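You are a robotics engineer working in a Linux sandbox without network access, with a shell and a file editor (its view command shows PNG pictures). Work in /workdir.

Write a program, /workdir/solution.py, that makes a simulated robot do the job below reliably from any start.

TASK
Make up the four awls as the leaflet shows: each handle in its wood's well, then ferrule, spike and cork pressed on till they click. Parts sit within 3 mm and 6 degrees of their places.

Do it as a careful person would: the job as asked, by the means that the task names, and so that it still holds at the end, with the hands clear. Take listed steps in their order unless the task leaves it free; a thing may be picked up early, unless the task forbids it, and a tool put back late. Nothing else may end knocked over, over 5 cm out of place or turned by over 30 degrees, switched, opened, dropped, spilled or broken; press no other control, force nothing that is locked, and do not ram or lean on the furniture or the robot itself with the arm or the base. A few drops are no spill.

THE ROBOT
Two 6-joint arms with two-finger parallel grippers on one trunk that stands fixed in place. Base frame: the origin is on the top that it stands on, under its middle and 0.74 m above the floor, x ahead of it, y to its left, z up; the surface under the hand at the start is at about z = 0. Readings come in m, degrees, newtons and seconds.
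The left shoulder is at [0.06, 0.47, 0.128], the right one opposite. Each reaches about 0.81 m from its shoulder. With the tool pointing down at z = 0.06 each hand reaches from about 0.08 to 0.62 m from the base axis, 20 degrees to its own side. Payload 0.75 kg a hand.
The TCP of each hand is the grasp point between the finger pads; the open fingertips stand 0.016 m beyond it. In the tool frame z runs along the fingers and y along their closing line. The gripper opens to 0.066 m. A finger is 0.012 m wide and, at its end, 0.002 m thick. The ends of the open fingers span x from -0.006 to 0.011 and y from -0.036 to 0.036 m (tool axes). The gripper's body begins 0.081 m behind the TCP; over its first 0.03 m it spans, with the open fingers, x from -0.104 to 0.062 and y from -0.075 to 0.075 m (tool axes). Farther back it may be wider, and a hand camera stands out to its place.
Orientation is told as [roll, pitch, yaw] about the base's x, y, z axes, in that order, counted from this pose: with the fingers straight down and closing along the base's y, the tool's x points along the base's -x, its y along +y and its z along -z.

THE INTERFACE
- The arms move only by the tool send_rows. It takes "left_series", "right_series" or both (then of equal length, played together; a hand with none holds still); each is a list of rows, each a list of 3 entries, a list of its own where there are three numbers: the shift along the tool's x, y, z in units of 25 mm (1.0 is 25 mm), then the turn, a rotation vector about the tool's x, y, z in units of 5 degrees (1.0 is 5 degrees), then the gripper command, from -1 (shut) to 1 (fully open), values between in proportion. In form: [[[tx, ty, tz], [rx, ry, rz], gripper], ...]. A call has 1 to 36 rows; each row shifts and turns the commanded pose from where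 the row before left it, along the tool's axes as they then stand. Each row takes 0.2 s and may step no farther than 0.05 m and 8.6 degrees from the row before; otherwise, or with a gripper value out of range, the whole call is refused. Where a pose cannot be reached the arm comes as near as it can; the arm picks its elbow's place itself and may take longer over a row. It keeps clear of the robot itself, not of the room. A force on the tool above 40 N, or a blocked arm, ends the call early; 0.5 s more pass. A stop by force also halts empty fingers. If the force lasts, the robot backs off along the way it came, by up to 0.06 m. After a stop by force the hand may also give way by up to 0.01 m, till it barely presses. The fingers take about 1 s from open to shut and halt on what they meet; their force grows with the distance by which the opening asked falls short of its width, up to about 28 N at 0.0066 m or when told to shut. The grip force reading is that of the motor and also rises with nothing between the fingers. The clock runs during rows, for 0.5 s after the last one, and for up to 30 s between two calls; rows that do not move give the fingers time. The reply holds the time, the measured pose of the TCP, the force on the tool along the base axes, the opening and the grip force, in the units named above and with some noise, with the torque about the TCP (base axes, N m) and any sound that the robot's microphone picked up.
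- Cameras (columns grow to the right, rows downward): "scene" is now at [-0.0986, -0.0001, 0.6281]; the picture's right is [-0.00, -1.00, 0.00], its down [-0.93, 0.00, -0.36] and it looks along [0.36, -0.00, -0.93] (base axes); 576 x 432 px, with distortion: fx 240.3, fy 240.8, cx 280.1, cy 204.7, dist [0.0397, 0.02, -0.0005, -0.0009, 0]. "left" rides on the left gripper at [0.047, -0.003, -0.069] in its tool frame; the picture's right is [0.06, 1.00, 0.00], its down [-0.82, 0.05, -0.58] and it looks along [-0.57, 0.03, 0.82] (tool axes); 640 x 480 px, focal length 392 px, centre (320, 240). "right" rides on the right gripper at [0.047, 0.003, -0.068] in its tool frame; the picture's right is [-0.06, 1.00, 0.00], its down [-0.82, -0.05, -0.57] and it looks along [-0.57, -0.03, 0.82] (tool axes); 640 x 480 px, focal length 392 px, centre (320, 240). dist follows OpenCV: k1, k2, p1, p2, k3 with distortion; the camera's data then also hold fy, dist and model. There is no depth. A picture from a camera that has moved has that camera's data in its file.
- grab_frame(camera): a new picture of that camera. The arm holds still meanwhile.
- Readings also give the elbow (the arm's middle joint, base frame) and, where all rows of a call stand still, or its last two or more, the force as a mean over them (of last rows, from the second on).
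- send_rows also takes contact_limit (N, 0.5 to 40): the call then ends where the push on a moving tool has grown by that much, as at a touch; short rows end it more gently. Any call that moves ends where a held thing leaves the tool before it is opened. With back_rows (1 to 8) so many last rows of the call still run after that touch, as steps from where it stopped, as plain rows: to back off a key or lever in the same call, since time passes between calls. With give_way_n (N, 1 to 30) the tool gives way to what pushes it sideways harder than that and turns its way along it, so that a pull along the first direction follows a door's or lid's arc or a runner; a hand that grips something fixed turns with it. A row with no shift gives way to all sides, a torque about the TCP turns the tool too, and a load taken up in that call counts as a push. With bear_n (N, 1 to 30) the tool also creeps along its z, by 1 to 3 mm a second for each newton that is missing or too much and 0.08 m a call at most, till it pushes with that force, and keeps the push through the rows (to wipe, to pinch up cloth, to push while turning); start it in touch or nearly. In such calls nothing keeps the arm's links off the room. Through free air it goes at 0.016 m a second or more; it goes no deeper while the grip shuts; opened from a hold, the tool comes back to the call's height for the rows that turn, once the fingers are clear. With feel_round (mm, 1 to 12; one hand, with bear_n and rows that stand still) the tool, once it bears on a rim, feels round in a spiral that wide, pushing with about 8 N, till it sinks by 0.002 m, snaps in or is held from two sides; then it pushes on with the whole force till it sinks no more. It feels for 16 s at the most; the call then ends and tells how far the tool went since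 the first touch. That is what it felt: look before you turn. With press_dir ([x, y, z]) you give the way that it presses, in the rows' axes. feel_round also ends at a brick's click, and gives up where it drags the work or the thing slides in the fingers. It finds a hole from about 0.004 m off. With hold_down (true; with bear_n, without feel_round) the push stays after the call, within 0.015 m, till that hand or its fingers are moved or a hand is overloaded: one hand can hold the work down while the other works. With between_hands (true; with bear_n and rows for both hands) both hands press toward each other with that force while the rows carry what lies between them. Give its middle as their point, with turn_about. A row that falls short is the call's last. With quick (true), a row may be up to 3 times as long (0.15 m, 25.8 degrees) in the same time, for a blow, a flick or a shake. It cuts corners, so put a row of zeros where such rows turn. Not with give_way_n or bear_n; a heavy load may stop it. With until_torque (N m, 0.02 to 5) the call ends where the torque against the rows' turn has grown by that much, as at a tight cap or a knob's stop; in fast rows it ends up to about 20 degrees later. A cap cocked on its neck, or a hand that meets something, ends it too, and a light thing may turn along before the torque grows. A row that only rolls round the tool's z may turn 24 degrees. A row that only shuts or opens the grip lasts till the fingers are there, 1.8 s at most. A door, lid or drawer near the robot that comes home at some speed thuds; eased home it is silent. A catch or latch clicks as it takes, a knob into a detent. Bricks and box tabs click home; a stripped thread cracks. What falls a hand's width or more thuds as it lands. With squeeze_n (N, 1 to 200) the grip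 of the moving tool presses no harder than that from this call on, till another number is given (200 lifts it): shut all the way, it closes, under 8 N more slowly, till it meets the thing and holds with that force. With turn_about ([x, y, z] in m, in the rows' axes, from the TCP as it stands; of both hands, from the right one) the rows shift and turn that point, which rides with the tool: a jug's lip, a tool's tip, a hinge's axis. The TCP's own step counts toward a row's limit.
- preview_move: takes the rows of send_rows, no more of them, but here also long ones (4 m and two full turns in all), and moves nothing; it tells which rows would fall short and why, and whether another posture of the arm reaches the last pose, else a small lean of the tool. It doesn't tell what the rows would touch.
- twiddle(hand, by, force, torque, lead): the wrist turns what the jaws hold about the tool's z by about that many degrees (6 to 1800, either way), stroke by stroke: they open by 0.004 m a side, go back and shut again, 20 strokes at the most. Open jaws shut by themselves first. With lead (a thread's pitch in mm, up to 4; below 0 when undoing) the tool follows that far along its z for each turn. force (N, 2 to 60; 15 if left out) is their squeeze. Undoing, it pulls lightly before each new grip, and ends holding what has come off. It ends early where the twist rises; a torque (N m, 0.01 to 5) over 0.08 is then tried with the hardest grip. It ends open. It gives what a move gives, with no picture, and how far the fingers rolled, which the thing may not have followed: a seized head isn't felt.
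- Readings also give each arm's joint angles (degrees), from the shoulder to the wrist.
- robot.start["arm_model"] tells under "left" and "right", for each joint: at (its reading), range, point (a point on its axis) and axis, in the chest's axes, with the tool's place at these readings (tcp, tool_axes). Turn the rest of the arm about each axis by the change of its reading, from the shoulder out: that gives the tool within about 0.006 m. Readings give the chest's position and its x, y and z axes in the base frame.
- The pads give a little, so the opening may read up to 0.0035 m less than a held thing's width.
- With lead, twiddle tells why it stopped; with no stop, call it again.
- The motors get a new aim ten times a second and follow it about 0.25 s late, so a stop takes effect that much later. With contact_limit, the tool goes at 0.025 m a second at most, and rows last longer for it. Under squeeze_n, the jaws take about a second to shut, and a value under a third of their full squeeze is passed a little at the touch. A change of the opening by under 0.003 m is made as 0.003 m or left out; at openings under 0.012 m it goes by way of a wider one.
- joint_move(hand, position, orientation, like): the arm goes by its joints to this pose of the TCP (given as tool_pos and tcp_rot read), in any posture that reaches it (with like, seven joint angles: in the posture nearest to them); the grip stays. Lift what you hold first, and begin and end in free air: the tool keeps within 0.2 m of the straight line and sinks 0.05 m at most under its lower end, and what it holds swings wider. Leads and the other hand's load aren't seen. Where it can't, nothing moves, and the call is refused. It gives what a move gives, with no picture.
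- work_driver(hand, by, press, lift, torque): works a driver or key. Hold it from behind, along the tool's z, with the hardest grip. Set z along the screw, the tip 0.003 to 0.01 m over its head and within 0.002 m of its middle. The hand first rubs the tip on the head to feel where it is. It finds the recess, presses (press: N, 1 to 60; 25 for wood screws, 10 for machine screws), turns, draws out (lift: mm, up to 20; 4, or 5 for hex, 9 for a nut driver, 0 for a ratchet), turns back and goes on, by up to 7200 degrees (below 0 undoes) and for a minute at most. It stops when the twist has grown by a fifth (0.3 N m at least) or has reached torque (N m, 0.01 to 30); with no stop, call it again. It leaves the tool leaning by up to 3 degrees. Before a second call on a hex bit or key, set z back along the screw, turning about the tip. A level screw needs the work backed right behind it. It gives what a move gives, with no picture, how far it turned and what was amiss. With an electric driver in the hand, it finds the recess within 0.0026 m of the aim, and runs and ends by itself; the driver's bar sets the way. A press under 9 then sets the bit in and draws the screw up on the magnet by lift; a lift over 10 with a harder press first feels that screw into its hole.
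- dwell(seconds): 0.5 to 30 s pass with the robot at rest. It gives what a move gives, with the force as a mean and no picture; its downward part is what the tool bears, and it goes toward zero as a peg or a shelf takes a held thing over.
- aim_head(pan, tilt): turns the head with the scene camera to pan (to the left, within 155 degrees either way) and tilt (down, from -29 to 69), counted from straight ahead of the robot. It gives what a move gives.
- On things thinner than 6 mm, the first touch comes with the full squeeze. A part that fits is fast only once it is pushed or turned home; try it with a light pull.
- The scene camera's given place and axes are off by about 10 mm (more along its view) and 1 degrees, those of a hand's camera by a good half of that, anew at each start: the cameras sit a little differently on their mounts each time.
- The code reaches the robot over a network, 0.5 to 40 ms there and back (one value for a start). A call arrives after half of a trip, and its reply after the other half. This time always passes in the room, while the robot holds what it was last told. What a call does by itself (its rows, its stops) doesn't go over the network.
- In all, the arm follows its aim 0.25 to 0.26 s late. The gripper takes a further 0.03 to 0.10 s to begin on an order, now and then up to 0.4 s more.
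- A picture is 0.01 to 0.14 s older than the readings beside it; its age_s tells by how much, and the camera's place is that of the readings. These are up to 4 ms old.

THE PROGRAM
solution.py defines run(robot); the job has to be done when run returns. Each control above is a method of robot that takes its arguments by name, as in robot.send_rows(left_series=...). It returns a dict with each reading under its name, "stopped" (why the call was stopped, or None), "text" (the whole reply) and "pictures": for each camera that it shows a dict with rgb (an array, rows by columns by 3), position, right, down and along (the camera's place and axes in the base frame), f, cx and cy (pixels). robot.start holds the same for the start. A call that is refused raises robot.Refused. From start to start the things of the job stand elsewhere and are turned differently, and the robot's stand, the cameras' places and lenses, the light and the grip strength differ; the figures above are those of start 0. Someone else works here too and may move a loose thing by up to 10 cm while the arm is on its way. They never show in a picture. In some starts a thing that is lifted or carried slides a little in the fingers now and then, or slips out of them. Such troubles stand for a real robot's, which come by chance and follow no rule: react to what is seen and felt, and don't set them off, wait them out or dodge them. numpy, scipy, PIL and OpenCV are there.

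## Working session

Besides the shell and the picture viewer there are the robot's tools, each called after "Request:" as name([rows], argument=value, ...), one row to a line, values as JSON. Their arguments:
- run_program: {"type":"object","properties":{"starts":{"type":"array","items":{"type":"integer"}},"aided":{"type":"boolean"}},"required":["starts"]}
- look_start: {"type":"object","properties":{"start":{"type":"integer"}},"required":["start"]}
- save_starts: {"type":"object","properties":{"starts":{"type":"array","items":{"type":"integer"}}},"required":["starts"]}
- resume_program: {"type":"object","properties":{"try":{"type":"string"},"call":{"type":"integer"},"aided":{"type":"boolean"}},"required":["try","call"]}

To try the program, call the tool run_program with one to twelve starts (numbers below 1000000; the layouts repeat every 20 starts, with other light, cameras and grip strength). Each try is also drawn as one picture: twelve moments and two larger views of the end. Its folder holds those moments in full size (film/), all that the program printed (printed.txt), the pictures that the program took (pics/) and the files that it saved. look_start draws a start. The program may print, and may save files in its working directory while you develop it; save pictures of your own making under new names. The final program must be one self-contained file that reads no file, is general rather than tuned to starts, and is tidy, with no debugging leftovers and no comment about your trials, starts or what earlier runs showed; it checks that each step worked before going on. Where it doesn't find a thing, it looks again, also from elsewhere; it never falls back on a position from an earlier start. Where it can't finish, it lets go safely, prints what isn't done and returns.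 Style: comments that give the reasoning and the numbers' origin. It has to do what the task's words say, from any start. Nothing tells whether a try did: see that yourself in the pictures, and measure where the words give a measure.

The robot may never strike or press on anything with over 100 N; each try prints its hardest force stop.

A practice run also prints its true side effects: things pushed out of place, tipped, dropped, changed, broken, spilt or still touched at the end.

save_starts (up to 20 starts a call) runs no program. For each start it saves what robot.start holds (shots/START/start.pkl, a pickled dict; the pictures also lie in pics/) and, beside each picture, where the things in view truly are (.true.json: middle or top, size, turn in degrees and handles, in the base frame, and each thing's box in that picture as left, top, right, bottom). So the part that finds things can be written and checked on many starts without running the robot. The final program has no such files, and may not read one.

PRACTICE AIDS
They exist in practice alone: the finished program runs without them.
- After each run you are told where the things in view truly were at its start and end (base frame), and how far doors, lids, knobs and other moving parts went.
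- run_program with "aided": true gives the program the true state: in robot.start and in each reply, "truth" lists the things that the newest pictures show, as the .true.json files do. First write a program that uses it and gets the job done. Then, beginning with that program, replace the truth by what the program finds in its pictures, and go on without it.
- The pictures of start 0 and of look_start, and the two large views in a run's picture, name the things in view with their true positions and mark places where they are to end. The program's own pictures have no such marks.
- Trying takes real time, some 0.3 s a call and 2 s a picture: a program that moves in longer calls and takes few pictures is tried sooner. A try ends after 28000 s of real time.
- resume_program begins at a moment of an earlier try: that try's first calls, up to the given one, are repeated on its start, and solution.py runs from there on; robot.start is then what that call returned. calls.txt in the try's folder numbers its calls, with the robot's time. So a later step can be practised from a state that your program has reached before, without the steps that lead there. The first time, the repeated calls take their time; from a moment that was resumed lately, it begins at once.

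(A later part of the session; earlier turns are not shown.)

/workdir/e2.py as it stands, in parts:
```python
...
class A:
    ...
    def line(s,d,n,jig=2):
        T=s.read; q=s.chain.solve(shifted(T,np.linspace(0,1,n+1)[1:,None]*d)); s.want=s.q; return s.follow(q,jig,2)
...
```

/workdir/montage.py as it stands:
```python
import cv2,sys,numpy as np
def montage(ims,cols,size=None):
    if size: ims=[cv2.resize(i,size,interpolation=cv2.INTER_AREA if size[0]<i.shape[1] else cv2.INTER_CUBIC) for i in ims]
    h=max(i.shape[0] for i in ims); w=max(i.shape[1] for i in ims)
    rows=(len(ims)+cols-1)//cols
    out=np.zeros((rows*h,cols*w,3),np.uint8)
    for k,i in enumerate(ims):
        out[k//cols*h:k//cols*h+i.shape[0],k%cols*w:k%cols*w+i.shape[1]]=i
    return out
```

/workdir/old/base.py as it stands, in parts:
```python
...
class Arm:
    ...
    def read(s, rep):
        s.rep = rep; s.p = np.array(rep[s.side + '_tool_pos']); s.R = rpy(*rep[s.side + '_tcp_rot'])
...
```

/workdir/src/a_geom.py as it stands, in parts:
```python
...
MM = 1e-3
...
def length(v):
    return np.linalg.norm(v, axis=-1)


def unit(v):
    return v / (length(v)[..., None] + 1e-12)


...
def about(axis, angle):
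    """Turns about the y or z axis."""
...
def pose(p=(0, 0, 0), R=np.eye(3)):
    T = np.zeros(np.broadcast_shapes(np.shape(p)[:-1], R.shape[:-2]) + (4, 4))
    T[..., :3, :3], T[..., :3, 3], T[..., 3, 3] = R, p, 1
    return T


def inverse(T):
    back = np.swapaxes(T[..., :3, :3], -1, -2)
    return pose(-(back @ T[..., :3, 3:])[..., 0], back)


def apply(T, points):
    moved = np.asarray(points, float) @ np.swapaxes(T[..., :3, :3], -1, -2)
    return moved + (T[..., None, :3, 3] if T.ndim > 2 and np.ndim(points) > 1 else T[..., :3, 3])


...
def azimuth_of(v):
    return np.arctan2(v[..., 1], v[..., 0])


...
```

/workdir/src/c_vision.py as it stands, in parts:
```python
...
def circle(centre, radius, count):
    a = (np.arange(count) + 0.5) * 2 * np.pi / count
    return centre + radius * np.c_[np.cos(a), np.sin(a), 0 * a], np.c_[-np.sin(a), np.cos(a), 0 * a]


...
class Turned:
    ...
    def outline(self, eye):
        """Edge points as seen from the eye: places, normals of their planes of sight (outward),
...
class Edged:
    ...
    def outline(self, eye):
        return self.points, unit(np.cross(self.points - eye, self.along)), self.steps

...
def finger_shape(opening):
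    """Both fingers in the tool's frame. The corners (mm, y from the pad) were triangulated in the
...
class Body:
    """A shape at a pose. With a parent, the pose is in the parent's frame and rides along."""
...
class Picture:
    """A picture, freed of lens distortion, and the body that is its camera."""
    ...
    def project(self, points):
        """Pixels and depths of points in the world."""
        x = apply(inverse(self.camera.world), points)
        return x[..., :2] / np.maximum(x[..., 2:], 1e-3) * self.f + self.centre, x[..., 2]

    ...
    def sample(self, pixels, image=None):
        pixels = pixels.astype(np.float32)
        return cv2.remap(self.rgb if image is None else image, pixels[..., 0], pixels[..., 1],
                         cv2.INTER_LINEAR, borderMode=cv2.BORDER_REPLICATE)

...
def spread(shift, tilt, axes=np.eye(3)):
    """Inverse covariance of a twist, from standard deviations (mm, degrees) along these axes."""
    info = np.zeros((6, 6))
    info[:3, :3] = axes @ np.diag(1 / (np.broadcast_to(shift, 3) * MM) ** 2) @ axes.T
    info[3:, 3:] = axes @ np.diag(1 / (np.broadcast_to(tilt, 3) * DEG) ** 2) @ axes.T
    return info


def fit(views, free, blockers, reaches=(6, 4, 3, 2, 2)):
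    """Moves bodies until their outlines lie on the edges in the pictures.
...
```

Request:
run_program(starts=[1,7,9,10,14,16,19], aided=true)

```text
start 1: the program ran to its end; ended at 95 s after 52 calls; force stops 0; side effects: none; picture: runs/021_start1/film.png
truly, at the start (base frame, m): blackwood handle middle [0.303, 0.178, 0.04], turned 8.0 degrees; boxwood handle middle [0.272, 0.427, 0.04], turned 12.0 degrees; padauk handle middle [0.345, 0.424, 0.04], turned -37.0 degrees; purpleheart handle middle [0.249, 0.162, 0.04], turned -71.0 degrees; brass ferrule middle [0.198, 0.368, 0.007], turned 109.0 degrees; steel spike middle [0.504, -0.147, 0.052], turned 105.0 degrees; cork guard middle [0.179, -0.186, 0.008], turned 81.0 degrees; brass ferrule middle [0.21, 0.243, 0.007], turned -88.0 degrees; steel spike middle [0.515, -0.186, 0.052], turned 105.0 degrees; cork guard middle [0.232, -0.266, 0.008], turned -30.0 degrees; brass ferrule middle [0.407, 0.339, 0.007], turned -90.0 degrees; steel spike middle [0.525, -0.225, 0.052], turned 105.0 degrees; cork guard middle [0.35, -0.106, 0.008], turned -110.0 degrees; brass ferrule middle [0.177, 0.284, 0.007], turned -147.0 degrees; steel spike middle [0.536, -0.263, 0.052], turned 105.0 degrees; cork guard middle [0.274, -0.109, 0.008], turned -7.0 degrees
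truly, at the end (base frame, m): blackwood handle middle [0.303, 0.178, 0.04], turned 8.0 degrees; boxwood handle middle [0.272, 0.427, 0.04], turned 12.0 degrees; padauk handle middle [0.345, 0.424, 0.04], turned -37.0 degrees; purpleheart handle middle [0.249, 0.162, 0.04], turned -71.0 degrees; brass ferrule middle [0.198, 0.368, 0.007], turned 109.0 degrees; steel spike middle [0.504, -0.147, 0.052], turned 105.0 degrees; cork guard middle [0.179, -0.186, 0.008], turned 81.0 degrees; brass ferrule middle [0.21, 0.243, 0.007], turned -88.0 degrees; steel spike middle [0.515, -0.186, 0.052], turned 105.0 degrees; cork guard middle [0.232, -0.266, 0.008], turned -30.0 degrees; brass ferrule middle [0.407, 0.339, 0.007], turned -90.0 degrees; steel spike middle [0.525, -0.225, 0.052], turned 105.0 degrees; cork guard middle [0.35, -0.106, 0.008], turned -110.0 degrees; brass ferrule middle [0.177, 0.284, 0.007], turned -147.0 degrees; steel spike middle [0.536, -0.263, 0.052], turned 105.0 degrees; cork guard middle [0.274, -0.109, 0.008], turned -7.0 degrees

start 7: the program ran to its end; ended at 79 s after 40 calls; force stops 0; side effects: none; picture: runs/021_start7/film.png
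truly, at the start (base frame, m): blackwood handle middle [0.106, 0.21, 0.04], turned 97.0 degrees; boxwood handle middle [0.233, 0.41, 0.04], turned -36.0 degrees; padauk handle middle [0.358, 0.32, 0.04], turned -109.0 degrees; purpleheart handle middle [0.258, 0.346, 0.04], turned 37.0 degrees; brass ferrule middle [0.182, 0.078, 0.007], turned -108.0 degrees; steel spike middle [0.371, -0.07, 0.052], turned 65.0 degrees; cork guard middle [0.325, -0.313, 0.008], turned 98.0 degrees; brass ferrule middle [0.053, 0.21, 0.007], turned 64.0 degrees; steel spike middle [0.354, -0.106, 0.052], turned 65.0 degrees; cork guard middle [0.282, -0.25, 0.008], turned 30.0 degrees; brass ferrule middle [0.049, 0.064, 0.007], turned 168.0 degrees; steel spike middle [0.337, -0.143, 0.052], turned 65.0 degrees; cork guard middle [0.332, -0.001, 0.008], turned -39.0 degrees; brass ferrule middle [0.391, 0.17, 0.007], turned 4.0 degrees; steel spike middle [0.32, -0.179, 0.052], turned 65.0 degrees; cork guard middle [0.35, -0.242, 0.008], turned -141.0 degrees
truly, at the end (base frame, m): blackwood handle middle [0.106, 0.21, 0.04], turned 97.0 degrees; boxwood handle middle [0.233, 0.41, 0.04], turned -36.0 degrees; padauk handle middle [0.358, 0.32, 0.04], turned -109.0 degrees; purpleheart handle middle [0.258, 0.346, 0.04], turned 37.0 degrees; brass ferrule middle [0.182, 0.078, 0.007], turned -108.0 degrees; steel spike middle [0.371, -0.07, 0.052], turned 65.0 degrees; cork guard middle [0.325, -0.313, 0.008], turned 98.0 degrees; brass ferrule middle [0.053, 0.21, 0.007], turned 64.0 degrees; steel spike middle [0.354, -0.106, 0.052], turned 65.0 degrees; cork guard middle [0.282, -0.25, 0.008], turned 30.0 degrees; brass ferrule middle [0.049, 0.064, 0.007], turned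 168.0 degrees; steel spike middle [0.337, -0.143, 0.052], turned 65.0 degrees; cork guard middle [0.332, -0.001, 0.008], turned -39.0 degrees; brass ferrule middle [0.391, 0.17, 0.007], turned 4.0 degrees; steel spike middle [0.32, -0.179, 0.052], turned 65.0 degrees; cork guard middle [0.35, -0.242, 0.008], turned -141.0 degrees

start 9: the program ran to its end; ended at 101 s after 54 calls; force stops 0; side effects: none; picture: runs/021_start9/film.png
truly, at the start (base frame, m): blackwood handle middle [0.402, 0.29, 0.04], turned -149.0 degrees; boxwood handle middle [0.153, 0.329, 0.04], turned -172.0 degrees; padauk handle middle [0.244, 0.329, 0.04], turned -123.0 degrees; purpleheart handle middle [0.46, 0.075, 0.04], turned -101.0 degrees; brass ferrule middle [0.46, 0.393, 0.007], turned 6.0 degrees; steel spike middle [0.458, -0.167, 0.052], turned 63.0 degrees; cork guard middle [0.124, -0.199, 0.008], turned 99.0 degrees; brass ferrule middle [0.152, 0.07, 0.007], turned -75.0 degrees; steel spike middle [0.44, -0.203, 0.052], turned 63.0 degrees; cork guard middle [0.559, -0.313, 0.008], turned -30.0 degrees; brass ferrule middle [0.18, 0.114, 0.007], turned 125.0 degrees; steel spike middle [0.422, -0.239, 0.052], turned 63.0 degrees; cork guard middle [0.225, -0.096, 0.008], turned 14.0 degrees; brass ferrule middle [0.436, 0.236, 0.007], turned 69.0 degrees; steel spike middle [0.404, -0.274, 0.052], turned 63.0 degrees; cork guard middle [0.493, -0.009, 0.008], turned 118.0 degrees
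truly, at the end (base frame, m): blackwood handle middle [0.402, 0.29, 0.04], turned -149.0 degrees; boxwood handle middle [0.153, 0.329, 0.04], turned -172.0 degrees; padauk handle middle [0.244, 0.329, 0.04], turned -123.0 degrees; purpleheart handle middle [0.46, 0.075, 0.04], turned -101.0 degrees; brass ferrule middle [0.46, 0.393, 0.007], turned 6.0 degrees; steel spike middle [0.458, -0.167, 0.052], turned 63.0 degrees; cork guard middle [0.124, -0.199, 0.008], turned 99.0 degrees; brass ferrule middle [0.152, 0.07, 0.007], turned -75.0 degrees; steel spike middle [0.44, -0.203, 0.052], turned 63.0 degrees; cork guard middle [0.559, -0.313, 0.008], turned -30.0 degrees; brass ferrule middle [0.18, 0.114, 0.007], turned 125.0 degrees; steel spike middle [0.422, -0.239, 0.052], turned 63.0 degrees; cork guard middle [0.225, -0.096, 0.008], turned 14.0 degrees; brass ferrule middle [0.436, 0.236, 0.007], turned 69.0 degrees; steel spike middle [0.404, -0.274, 0.052], turned 63.0 degrees; cork guard middle [0.493, -0.009, 0.008], turned 118.0 degrees

start 10: the program ran to its end; ended at 93 s after 48 calls; force stops 0; side effects: none; picture: runs/021_start10/film.png
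truly, at the start (base frame, m): blackwood handle middle [0.211, 0.146, 0.04], turned -34.0 degrees; boxwood handle middle [0.349, 0.279, 0.04], turned 2.0 degrees; padauk handle middle [0.212, 0.236, 0.04], turned -86.0 degrees; purpleheart handle middle [0.19, 0.412, 0.04], turned 92.0 degrees; brass ferrule middle [0.381, 0.053, 0.007], turned -94.0 degrees; steel spike middle [0.235, -0.174, 0.052], turned 108.0 degrees; cork guard middle [0.259, -0.041, 0.008], turned -180.0 degrees; brass ferrule middle [0.401, 0.175, 0.007], turned -52.0 degrees; steel spike middle [0.247, -0.212, 0.052], turned 108.0 degrees; cork guard middle [0.42, -0.106, 0.008], turned 21.0 degrees; brass ferrule middle [0.458, 0.383, 0.007], turned 103.0 degrees; steel spike middle [0.259, -0.25, 0.052], turned 108.0 degrees; cork guard middle [0.207, 0.076, 0.008], turned 114.0 degrees; brass ferrule middle [0.367, -0.169, 0.007], turned -86.0 degrees; steel spike middle [0.271, -0.289, 0.052], turned 108.0 degrees; cork guard middle [0.34, -0.34, 0.008], turned -162.0 degrees
truly, at the end (base frame, m): blackwood handle middle [0.211, 0.146, 0.04], turned -34.0 degrees; boxwood handle middle [0.349, 0.279, 0.04], turned 2.0 degrees; padauk handle middle [0.212, 0.236, 0.04], turned -86.0 degrees; purpleheart handle middle [0.19, 0.412, 0.04], turned 92.0 degrees; brass ferrule middle [0.381, 0.053, 0.007], turned -94.0 degrees; steel spike middle [0.235, -0.174, 0.052], turned 108.0 degrees; cork guard middle [0.259, -0.041, 0.008], turned -180.0 degrees; brass ferrule middle [0.401, 0.175, 0.007], turned -52.0 degrees; steel spike middle [0.247, -0.212, 0.052], turned 108.0 degrees; cork guard middle [0.42, -0.106, 0.008], turned 21.0 degrees; brass ferrule middle [0.458, 0.383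, 0.007], turned 103.0 degrees; steel spike middle [0.259, -0.25, 0.052], turned 108.0 degrees; cork guard middle [0.207, 0.076, 0.008], turned 114.0 degrees; brass ferrule middle [0.367, -0.169, 0.007], turned -86.0 degrees; steel spike middle [0.271, -0.289, 0.052], turned 108.0 degrees; cork guard middle [0.34, -0.34, 0.008], turned -162.0 degrees

start 14: the program ran to its end; ended at 107 s after 56 calls; force stops 0; side effects: none; picture: runs/021_start14/film.png
truly, at the start (base frame, m): blackwood handle middle [0.318, 0.258, 0.04], turned 23.0 degrees; boxwood handle middle [0.452, -0.081, 0.04], turned 9.0 degrees; padauk handle middle [0.384, 0.182, 0.04], turned -139.0 degrees; purpleheart handle middle [0.284, 0.419, 0.04], turned 128.0 degrees; brass ferrule middle [0.426, -0.018, 0.007], turned 155.0 degrees; steel spike middle [0.328, -0.255, 0.052], turned 60.0 degrees; cork guard middle [0.137, -0.123, 0.008], turned -175.0 degrees; brass ferrule middle [0.445, 0.06, 0.007], turned -117.0 degrees; steel spike middle [0.308, -0.289, 0.052], turned 60.0 degrees; cork guard middle [0.492, -0.193, 0.008], turned -19.0 degrees; brass ferrule middle [0.16, 0.096, 0.007], turned -131.0 degrees; steel spike middle [0.288, -0.324, 0.052], turned 60.0 degrees; cork guard middle [0.469, -0.132, 0.008], turned -29.0 degrees; brass ferrule middle [0.483, 0.133, 0.007], turned 49.0 degrees; steel spike middle [0.268, -0.358, 0.052], turned 60.0 degrees; cork guard middle [0.555, -0.385, 0.008], turned 123.0 degrees
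truly, at the end (base frame, m): blackwood handle middle [0.318, 0.258, 0.04], turned 23.0 degrees; boxwood handle middle [0.452, -0.081, 0.04], turned 9.0 degrees; padauk handle middle [0.384, 0.182, 0.04], turned -139.0 degrees; purpleheart handle middle [0.284, 0.419, 0.04], turned 128.0 degrees; brass ferrule middle [0.426, -0.018, 0.007], turned 155.0 degrees; steel spike middle [0.328, -0.255, 0.052], turned 60.0 degrees; cork guard middle [0.137, -0.123, 0.008], turned -175.0 degrees; brass ferrule middle [0.445, 0.06, 0.007], turned -117.0 degrees; steel spike middle [0.308, -0.289, 0.052], turned 60.0 degrees; cork guard middle [0.492, -0.193, 0.008], turned -19.0 degrees; brass ferrule middle [0.16, 0.096, 0.007], turned -131.0 degrees; steel spike middle [0.288, -0.324, 0.052], turned 60.0 degrees; cork guard middle [0.469, -0.132, 0.008], turned -29.0 degrees; brass ferrule middle [0.483, 0.133, 0.007], turned 49.0 degrees; steel spike middle [0.268, -0.358, 0.052], turned 60.0 degrees; cork guard middle [0.555, -0.385, 0.008], turned 123.0 degrees

start 16: the program ran to its end; ended at 85 s after 44 calls; force stops 0; side effects: none; picture: runs/021_start16/film.png
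truly, at the start (base frame, m): blackwood handle middle [0.282, 0.337, 0.04], turned 174.0 degrees; boxwood handle middle [0.185, 0.175, 0.04], turned 102.0 degrees; padauk handle middle [0.308, 0.442, 0.04], turned 144.0 degrees; purpleheart handle middle [0.342, 0.147, 0.04], turned -44.0 degrees; brass ferrule middle [0.371, 0.244, 0.007], turned 60.0 degrees; steel spike middle [0.344, -0.177, 0.052], turned 67.0 degrees; brass ferrule middle [0.202, 0.334, 0.007], turned -2.0 degrees; steel spike middle [0.328, -0.214, 0.052], turned 67.0 degrees; cork guard middle [0.346, -0.037, 0.008], turned -120.0 degrees; brass ferrule middle [0.107, 0.153, 0.007], turned 165.0 degrees; steel spike middle [0.313, -0.251, 0.052], turned 67.0 degrees; cork guard middle [0.207, 0.081, 0.008], turned 52.0 degrees; brass ferrule middle [0.321, -0.078, 0.007], turned 28.0 degrees; steel spike middle [0.297, -0.288, 0.052], turned 67.0 degrees; cork guard middle [-0.003, -0.212, 0.008], turned -47.0 degrees; leaflet middle [0.53, 0.081, 0.133], turned -89.0 degrees
truly, at the end (base frame, m): blackwood handle middle [0.282, 0.337, 0.04], turned 174.0 degrees; boxwood handle middle [0.185, 0.175, 0.04], turned 102.0 degrees; padauk handle middle [0.308, 0.442, 0.04], turned 144.0 degrees; purpleheart handle middle [0.342, 0.147, 0.04], turned -44.0 degrees; brass ferrule middle [0.371, 0.244, 0.007], turned 60.0 degrees; steel spike middle [0.344, -0.177, 0.052], turned 67.0 degrees; cork guard middle [0.307, 0.028, 0.008], turned -93.0 degrees; brass ferrule middle [0.202, 0.334, 0.007], turned -2.0 degrees; steel spike middle [0.328, -0.214, 0.052], turned 67.0 degrees; cork guard middle [0.346, -0.037, 0.008], turned -120.0 degrees; brass ferrule middle [0.107, 0.153, 0.007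], turned 165.0 degrees; steel spike middle [0.313, -0.251, 0.052], turned 67.0 degrees; cork guard middle [0.207, 0.081, 0.008], turned 52.0 degrees; brass ferrule middle [0.321, -0.078, 0.007], turned 28.0 degrees; steel spike middle [0.297, -0.288, 0.052], turned 67.0 degrees; cork guard middle [-0.003, -0.212, 0.008], turned -47.0 degrees

start 19: the program ran to its end; ended at 89 s after 46 calls; force stops 0; side effects: none; picture: runs/021_start19/film.png
truly, at the start (base frame, m): blackwood handle middle [0.356, 0.257, 0.04], turned 10.0 degrees; boxwood handle middle [0.111, 0.132, 0.04], turned 124.0 degrees; padauk handle middle [0.204, 0.366, 0.04], turned 63.0 degrees; purpleheart handle middle [0.146, 0.058, 0.04], turned 66.0 degrees; brass ferrule middle [0.053, 0.321, 0.007], turned 164.0 degrees; steel spike middle [0.367, -0.04, 0.052], turned 57.0 degrees; cork guard middle [0.084, -0.21, 0.008], turned 26.0 degrees; brass ferrule middle [0.141, -0.154, 0.007], turned 62.0 degrees; steel spike middle [0.345, -0.074, 0.052], turned 57.0 degrees; cork guard middle [0.351, 0.149, 0.008], turned -44.0 degrees; brass ferrule middle [0.372, 0.106, 0.007], turned 160.0 degrees; steel spike middle [0.324, -0.107, 0.052], turned 57.0 degrees; cork guard middle [0.033, -0.291, 0.008], turned 41.0 degrees; brass ferrule middle [0.343, -0.218, 0.007], turned -179.0 degrees; steel spike middle [0.302, -0.141, 0.052], turned 57.0 degrees; cork guard middle [0.187, -0.096, 0.008], turned 167.0 degrees
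truly, at the end (base frame, m): blackwood handle middle [0.356, 0.257, 0.04], turned 10.0 degrees; boxwood handle middle [0.111, 0.132, 0.04], turned 124.0 degrees; padauk handle middle [0.204, 0.366, 0.04], turned 63.0 degrees; purpleheart handle middle [0.146, 0.058, 0.04], turned 66.0 degrees; brass ferrule middle [0.053, 0.321, 0.007], turned 164.0 degrees; steel spike middle [0.367, -0.04, 0.052], turned 57.0 degrees; cork guard middle [0.084, -0.21, 0.008], turned 26.0 degrees; brass ferrule middle [0.141, -0.154, 0.007], turned 62.0 degrees; steel spike middle [0.345, -0.074, 0.052], turned 57.0 degrees; cork guard middle [0.351, 0.149, 0.008], turned -44.0 degrees; brass ferrule middle [0.372, 0.106, 0.007], turned 160.0 degrees; steel spike middle [0.324, -0.107, 0.052], turned 57.0 degrees; cork guard middle [0.033, -0.291, 0.008], turned 41.0 degrees; brass ferrule middle [0.343, -0.218, 0.007], turned -179.0 degrees; steel spike middle [0.302, -0.141, 0.052], turned 57.0 degrees; cork guard middle [0.187, -0.096, 0.008], turned 167.0 degrees
```

```bash
cd /workdir; for d in runs/021*; do echo $d; grep -c False $d/printed.txt; grep -E "fingers|spent|Error|Setback" $d/printed.txt; done; python3 - <<'EOF'
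import pickle,glob
from montage import *
ims=[pickle.load(open(f,'rb'))[0][0]['shot']['rgb'][40:340,:,::-1] for f in sorted(glob.glob('runs/02[01]*/pics.pkl'))]
cv2.imwrite('v/a.png',montage(ims,3))
EOF
```

```text
runs/021_start1
2
left fingers True [-11.23   8.60  15.13  -0.02   0.05  -0.06]
right fingers True [ 1.48 -3.12  1.41  0.66  0.08  0.40]
spent 81.1911609172821 83.42385053634644 53
runs/021_start10
3
left fingers True [ 7.04 -1.73  0.29 -0.08 -0.72 -0.02]
right fingers True [-2.99 -2.33  4.72  0.03 -0.42  0.41]
spent 74.095050573349 76.43028044700623 49
runs/021_start14
3
left fingers True [ 4.91 -5.23 -4.81 -0.39 -0.16 -0.83]
right fingers True [-0.93 -0.55  0.01  0.21  0.15  0.21]
spent 95.88021802902222 98.33741450309753 57
runs/021_start16
2
left fingers True [-2.07  3.25 -9.06  0.12 -0.19 -0.06]
right fingers True [-5.13  4.62 -0.33 -0.07  0.00  0.12]
spent 64.9523057937622 66.98743844032288 45
runs/021_start19
2
left fingers True [-5.61 -0.91 -4.10  0.02 -0.45  0.24]
right fingers True [-9.07 -4.28  3.72  0.22  0.51  0.25]
spent 76.42586135864258 78.59610271453857 47
runs/021_start7
4
left fingers True [ 0.31  1.19 -8.83 -0.16  0.32 -0.14]
right fingers False [-13.39  -1.49   8.72  -0.08  -0.09  -0.17]
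spent 64.75533199310303 66.93013668060303 41
runs/021_start9
4
left fingers True [ 0.81 -3.78  5.87 -0.17 -0.08 -0.48]
right fingers True [ 3.51  4.54 -0.88  0.45  0.18 -0.34]
spent 82.10949897766113 84.60824537277222 55
```

View /workdir/v/a.png

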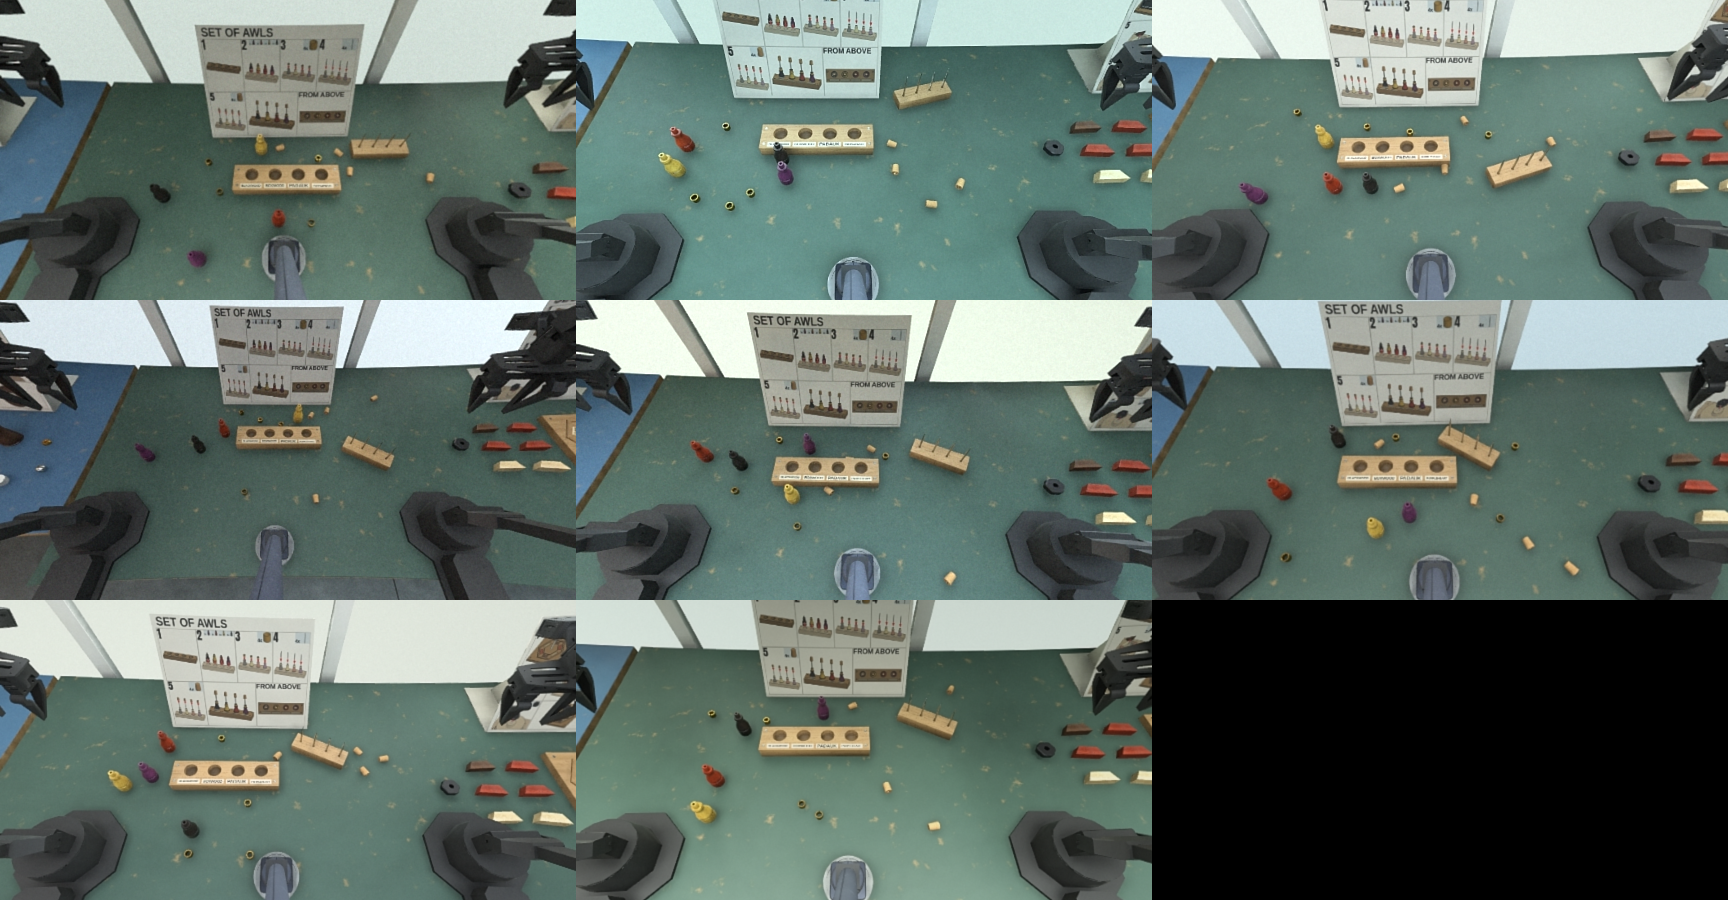

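```bash
cd /workdir && cat > dev.py <<'EOF'
import pickle, glob, json, sys, time
from montage import *
exec(''.join(open(f).read() for f in sorted(glob.glob('/workdir/src/[a-y]_*.py'))))
np.set_printoptions(precision=2, suppress=True, linewidth=190, floatmode='fixed')
TW=np.array([1e3,1e3,1e3,57.3,57.3,57.3])
def overlay(pic,bodies,blockers,crop=None,zoom=1,gain=1.0,flip=True):
    im=np.clip(pic.rgb[:,:,::-1]*gain,0,255).astype('u1'); o=np.zeros(2)
    if crop is not None:
        (u,v),h=crop; u=int(np.clip(u,h,pic.size[0]-h)); v=int(np.clip(v,h,pic.size[1]-h)); im=im[v-h:v+h,u-h:u+h]; o=np.array([u-h,v-h])
    im=cv2.resize(im,None,fx=zoom,fy=zoom,interpolation=cv2.INTER_CUBIC)
    for b,col in zip(bodies,[(0,0,255),(0,255,0),(255,0,255),(255,255,0),(0,255,255)]*9):
        for u in pic.outline(b,blockers)[1]: cv2.circle(im,tuple(int(round(a)) for a in (u-o+.5)*zoom-.5),1 if zoom>2 else 0,col,-1)
    return im[::-1,::-1].copy() if flip else im
def logpic(e):
    hand=Body(finger_shape(e['opening']),e['hand']); cam=Body(None,e['cam'],hand); return Picture(e['shot'],cam),hand
def section(pic,T,half,z0,z1,res=8,gain=1.0):
    z=T[:3,2]; x=unit(np.cross(z,pic.eye-T[:3,3]))
    u,v=np.meshgrid(np.arange(-half*res,half*res+1)/res,np.arange(z1*res,z0*res-1,-1)/res)
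    P=T[:3,3]+u[...,None]*MM*x+v[...,None]*MM*z; px=pic.project(P)[0].astype('f4')
    return np.clip(cv2.remap(pic.rgb,px[...,0],px[...,1],cv2.INTER_CUBIC)[:,:,::-1]*gain,0,255).astype('u1')
def hcat(ims):
    h=max(i.shape[0] for i in ims); return np.hstack([np.pad(i,((0,h-i.shape[0]),(0,4),(0,0))) for i in ims])
def sets():
    return {int(f.split('start')[1].split('/')[0]):pickle.load(open(f,'rb')) for f in sorted(glob.glob('/workdir/runs/02[01]*/pics.pkl'))}
EOF
python3 - <<'EOF'
from dev import *
D=sets(); ims=[]
for s,(P,x) in D.items():
    for side in('left','right'):
        out=[]
        for e in P[1:]:
            if e['side']!=side: continue
            pic,hand=logpic(e); T0=pic.camera.T
            q,_=fit([(pic,hand)],[(pic.camera,pic.camera.world,spread(6,0.4))],[],(8,5,3,2,2))
            tip=apply(inverse(pic.camera.T),[0.003,0,0.016])-apply(inverse(T0),[0.003,0,0.016]); out.append(np.r_[q[0][0],tip*1e3])
        out=np.array(out); print(s,side,'share',out[:,0].min().round(2),np.median(out[:,0]).round(2),'mean',out[:,1:].mean(0),'sd',out[:,1:].std(0))
    for k in(6,len(P)-2):
        pic,hand=logpic(P[k]); l=np.log(cv2.GaussianBlur(pic.rgb,(0,0),0.8)+10); c=np.dstack([l[...,0]-l[...,1],l[...,2]-l[...,1]]); d=c-np.median(c[:200].reshape(-1,2),0)
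        m=np.clip(length(d)/0.4,0,1)*255; ims+= [pic.rgb[::-1,::-1,::-1].astype('u1'),np.dstack([m]*3).astype('u1')[::-1,::-1]]
cv2.imwrite('v/a.png',montage(ims[:16],4,(480,360)))
EOF
```

```text
2 left share 0.96 0.99 mean [ 0.01  0.01 -0.04] sd [0.01 0.01 0.01]
2 right share 0.83 0.96 mean [-0.01 -0.02  0.01] sd [0.01 0.02 0.06]
1 left share 0.95 0.99 mean [ 0.01 -0.00 -0.00] sd [0.01 0.01 0.02]
1 right share 0.88 0.99 mean [-0.02  0.01  0.02] sd [0.01 0.02 0.02]
10 left share 0.96 0.99 mean [ 0.01 -0.02 -0.00] sd [0.01 0.01 0.03]
10 right share 0.84 0.98 mean [-0.01 -0.00 -0.00] sd [0.01 0.01 0.01]
14 left share 0.96 1.0 mean [ 0.01  0.01 -0.06] sd [0.01 0.01 0.01]
14 right share 0.9 0.99 mean [-0.01  0.02 -0.01] sd [0.01 0.01 0.02]
16 left share 0.87 0.97 mean [ 0.01 -0.01 -0.01] sd [0.01 0.01 0.04]
16 right share 0.92 0.96 mean [-0.01  0.01 -0.02] sd [0.02 0.02 0.06]
19 left share 0.85 0.96 mean [-0.00 -0.01 -0.00] sd [0.01 0.01 0.02]
19 right share 0.88 0.96 mean [-0.00  0.01 -0.02] sd [0.01 0.01 0.03]
7 left share 0.94 0.98 mean [ 0.03 -0.00 -0.00] sd [0.02 0.02 0.03]
7 right share 0.47 0.49 mean [ 0.02 -0.32  0.52] sd [0.23 0.11 0.35]
9 left share 0.89 0.98 mean [-0.00 -0.02 -0.01] sd [0.01 0.02 0.02]
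9 right share 0.92 0.99 mean [0.01 0.01 0.01] sd [0.01 0.00 0.03]
```

View /workdir/v/a.png

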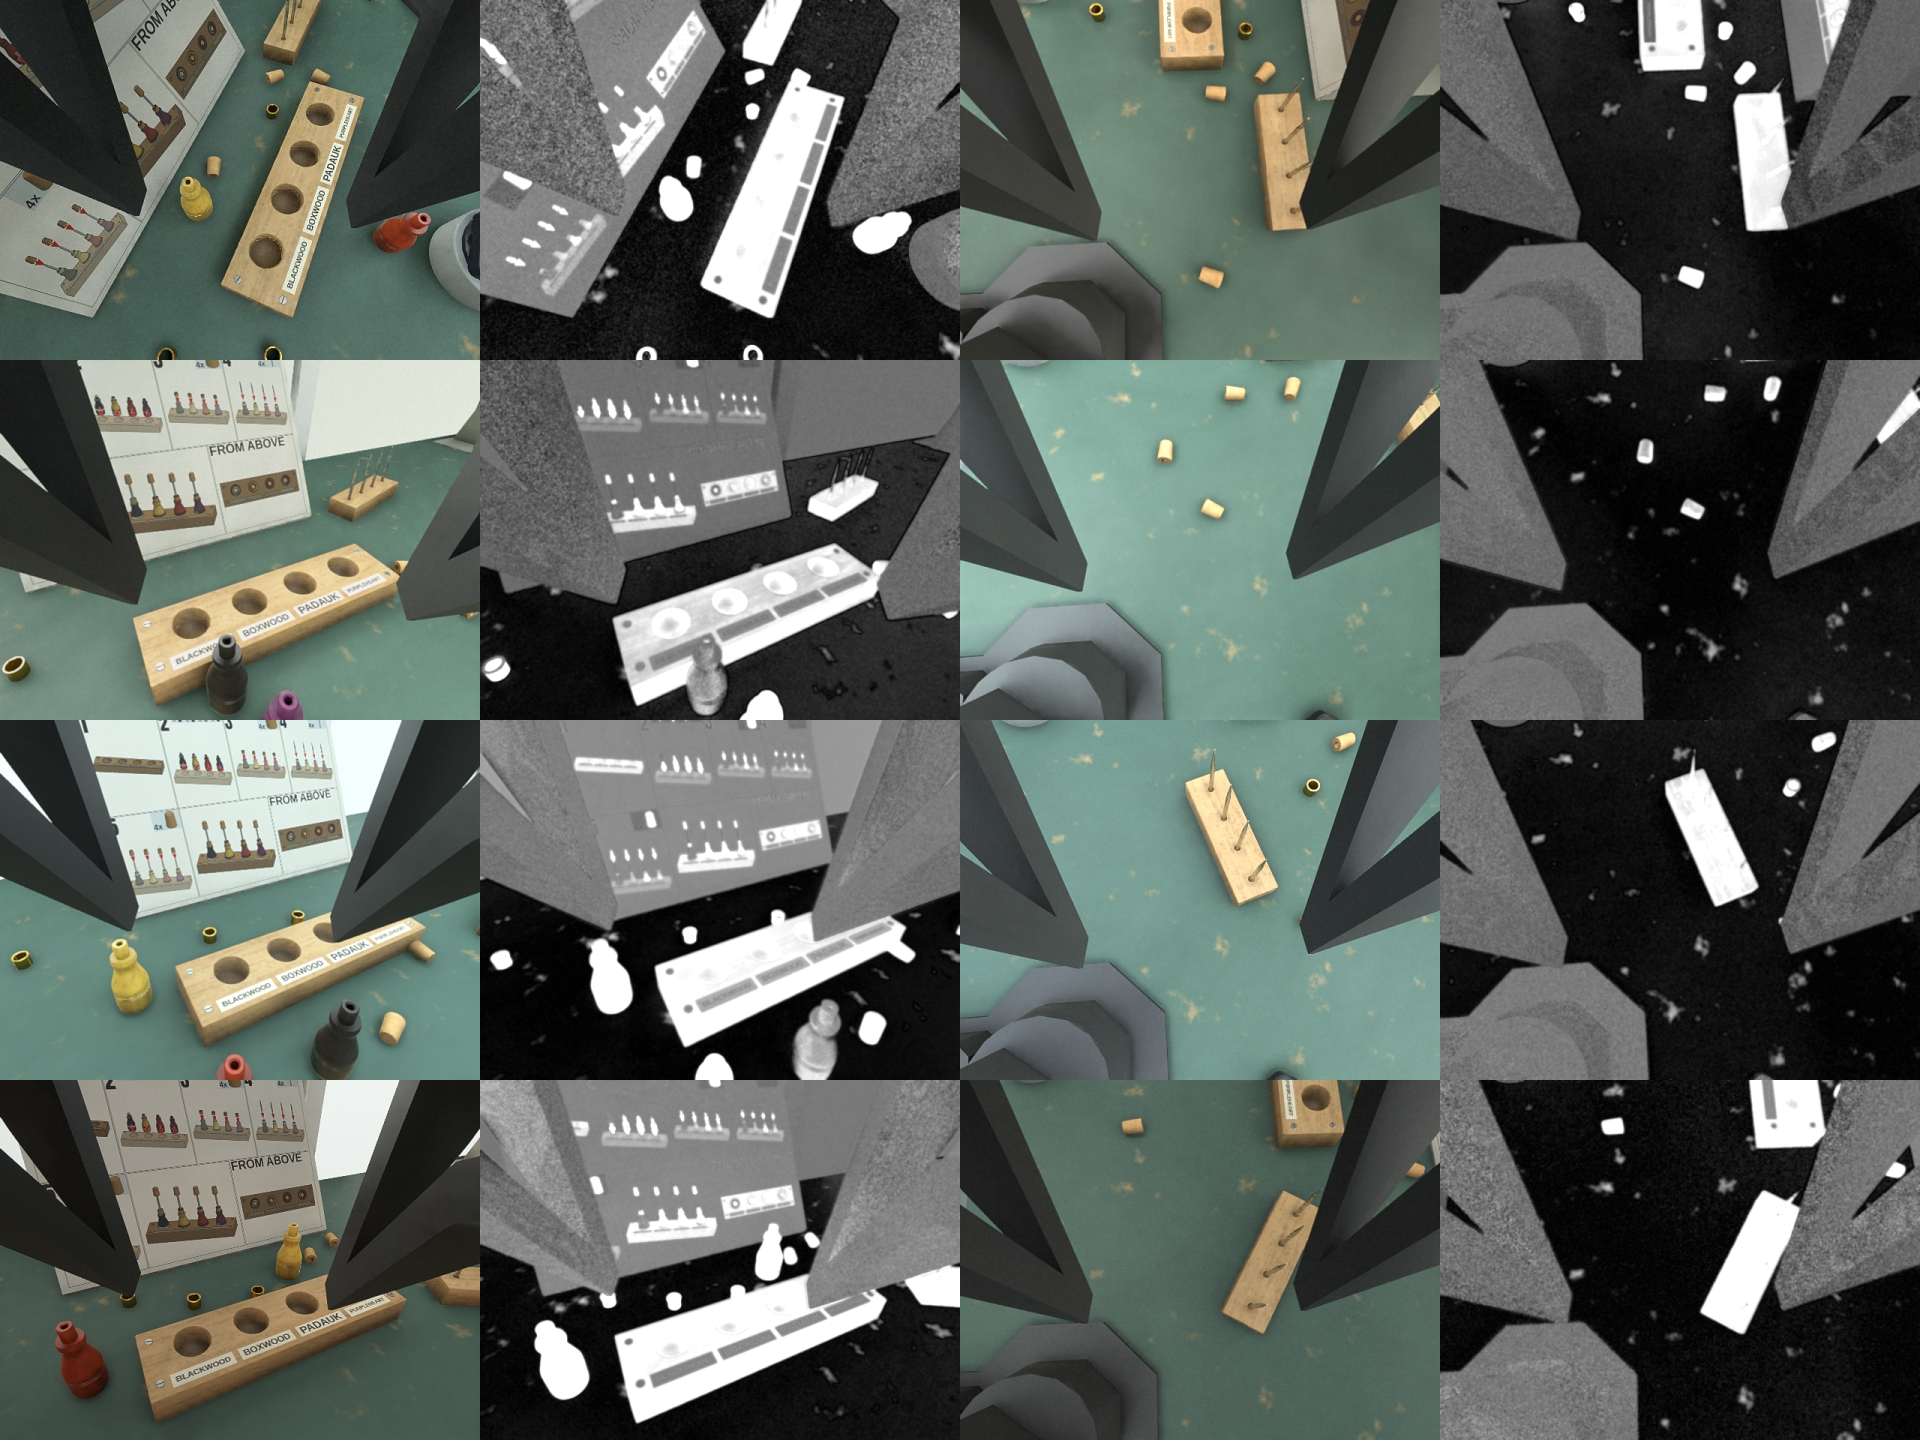

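```bash
cd /workdir && python3 - <<'EOF'
from dev import *
D=sets(); allT=pickle.load(open('allT.pkl','rb')); ims=[]
def rect(pic,T,xs,ys,res):
    X,Y=np.meshgrid(np.arange(xs[1],xs[0],-1/res),np.arange(ys[1],ys[0],-1/res),indexing='ij')
    return np.clip(pic.sample(pic.project(apply(T,np.stack([X,Y,0*X],-1)*MM))[0])[:,:,::-1],0,255).astype('u1')
for s,k in((10,-2),(14,-2),(19,-4),(9,-4),(16,-4),(2,3)):
    sp=np.array([t['centre'] for t in allT[s] if 'spike' in t['name']]); sp=sp[np.argsort(sp[:,1])]; d=sp[-1]-sp[0]
    T=pose([*sp.mean(0)[:2],0.028],about(Z,azimuth_of(d)-np.pi/2)); pic,hand=logpic(D[s][0][k])
    im=rect(pic,T,(-45,45),(-100,100),3)
    for x in(-25,25): cv2.line(im,(0,(45-x)*3),(40,(45-x)*3),(0,0,255)); cv2.line(im,(560,(45-x)*3),(600,(45-x)*3),(0,0,255))
    for y in(-80,80,-60,-20,20,60): cv2.line(im,((100-y)*3,0),((100-y)*3,45),(0,0,255)); cv2.line(im,((100-y)*3,225),((100-y)*3,270),(0,0,255))
    ims.append(im)
for s in(10,14,19):
    e=D[s][0][2]; pic,hand=logpic(e); ims.append(rect(pic,e['rack'],(-46,-20),(-130,130),2.3))
cv2.imwrite('v/a.png',montage(ims,3))
for s in D:
    for e in D[s][0]:
        for t in e['truth'] or []:
            if not any(w in t['name'] for w in('handle','ferr','spike','cork')): print(s,t); break
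        else: continue
        break
EOF
```

```text
16 {'name': 'star knob', 'centre': [0.23, -0.52, 0.012], 'size': [0.044, 0.044, 0.024], 'yaw': 90.0, 'tilt': 0, 'foot_top_z': [0.0, 0.024]}
```

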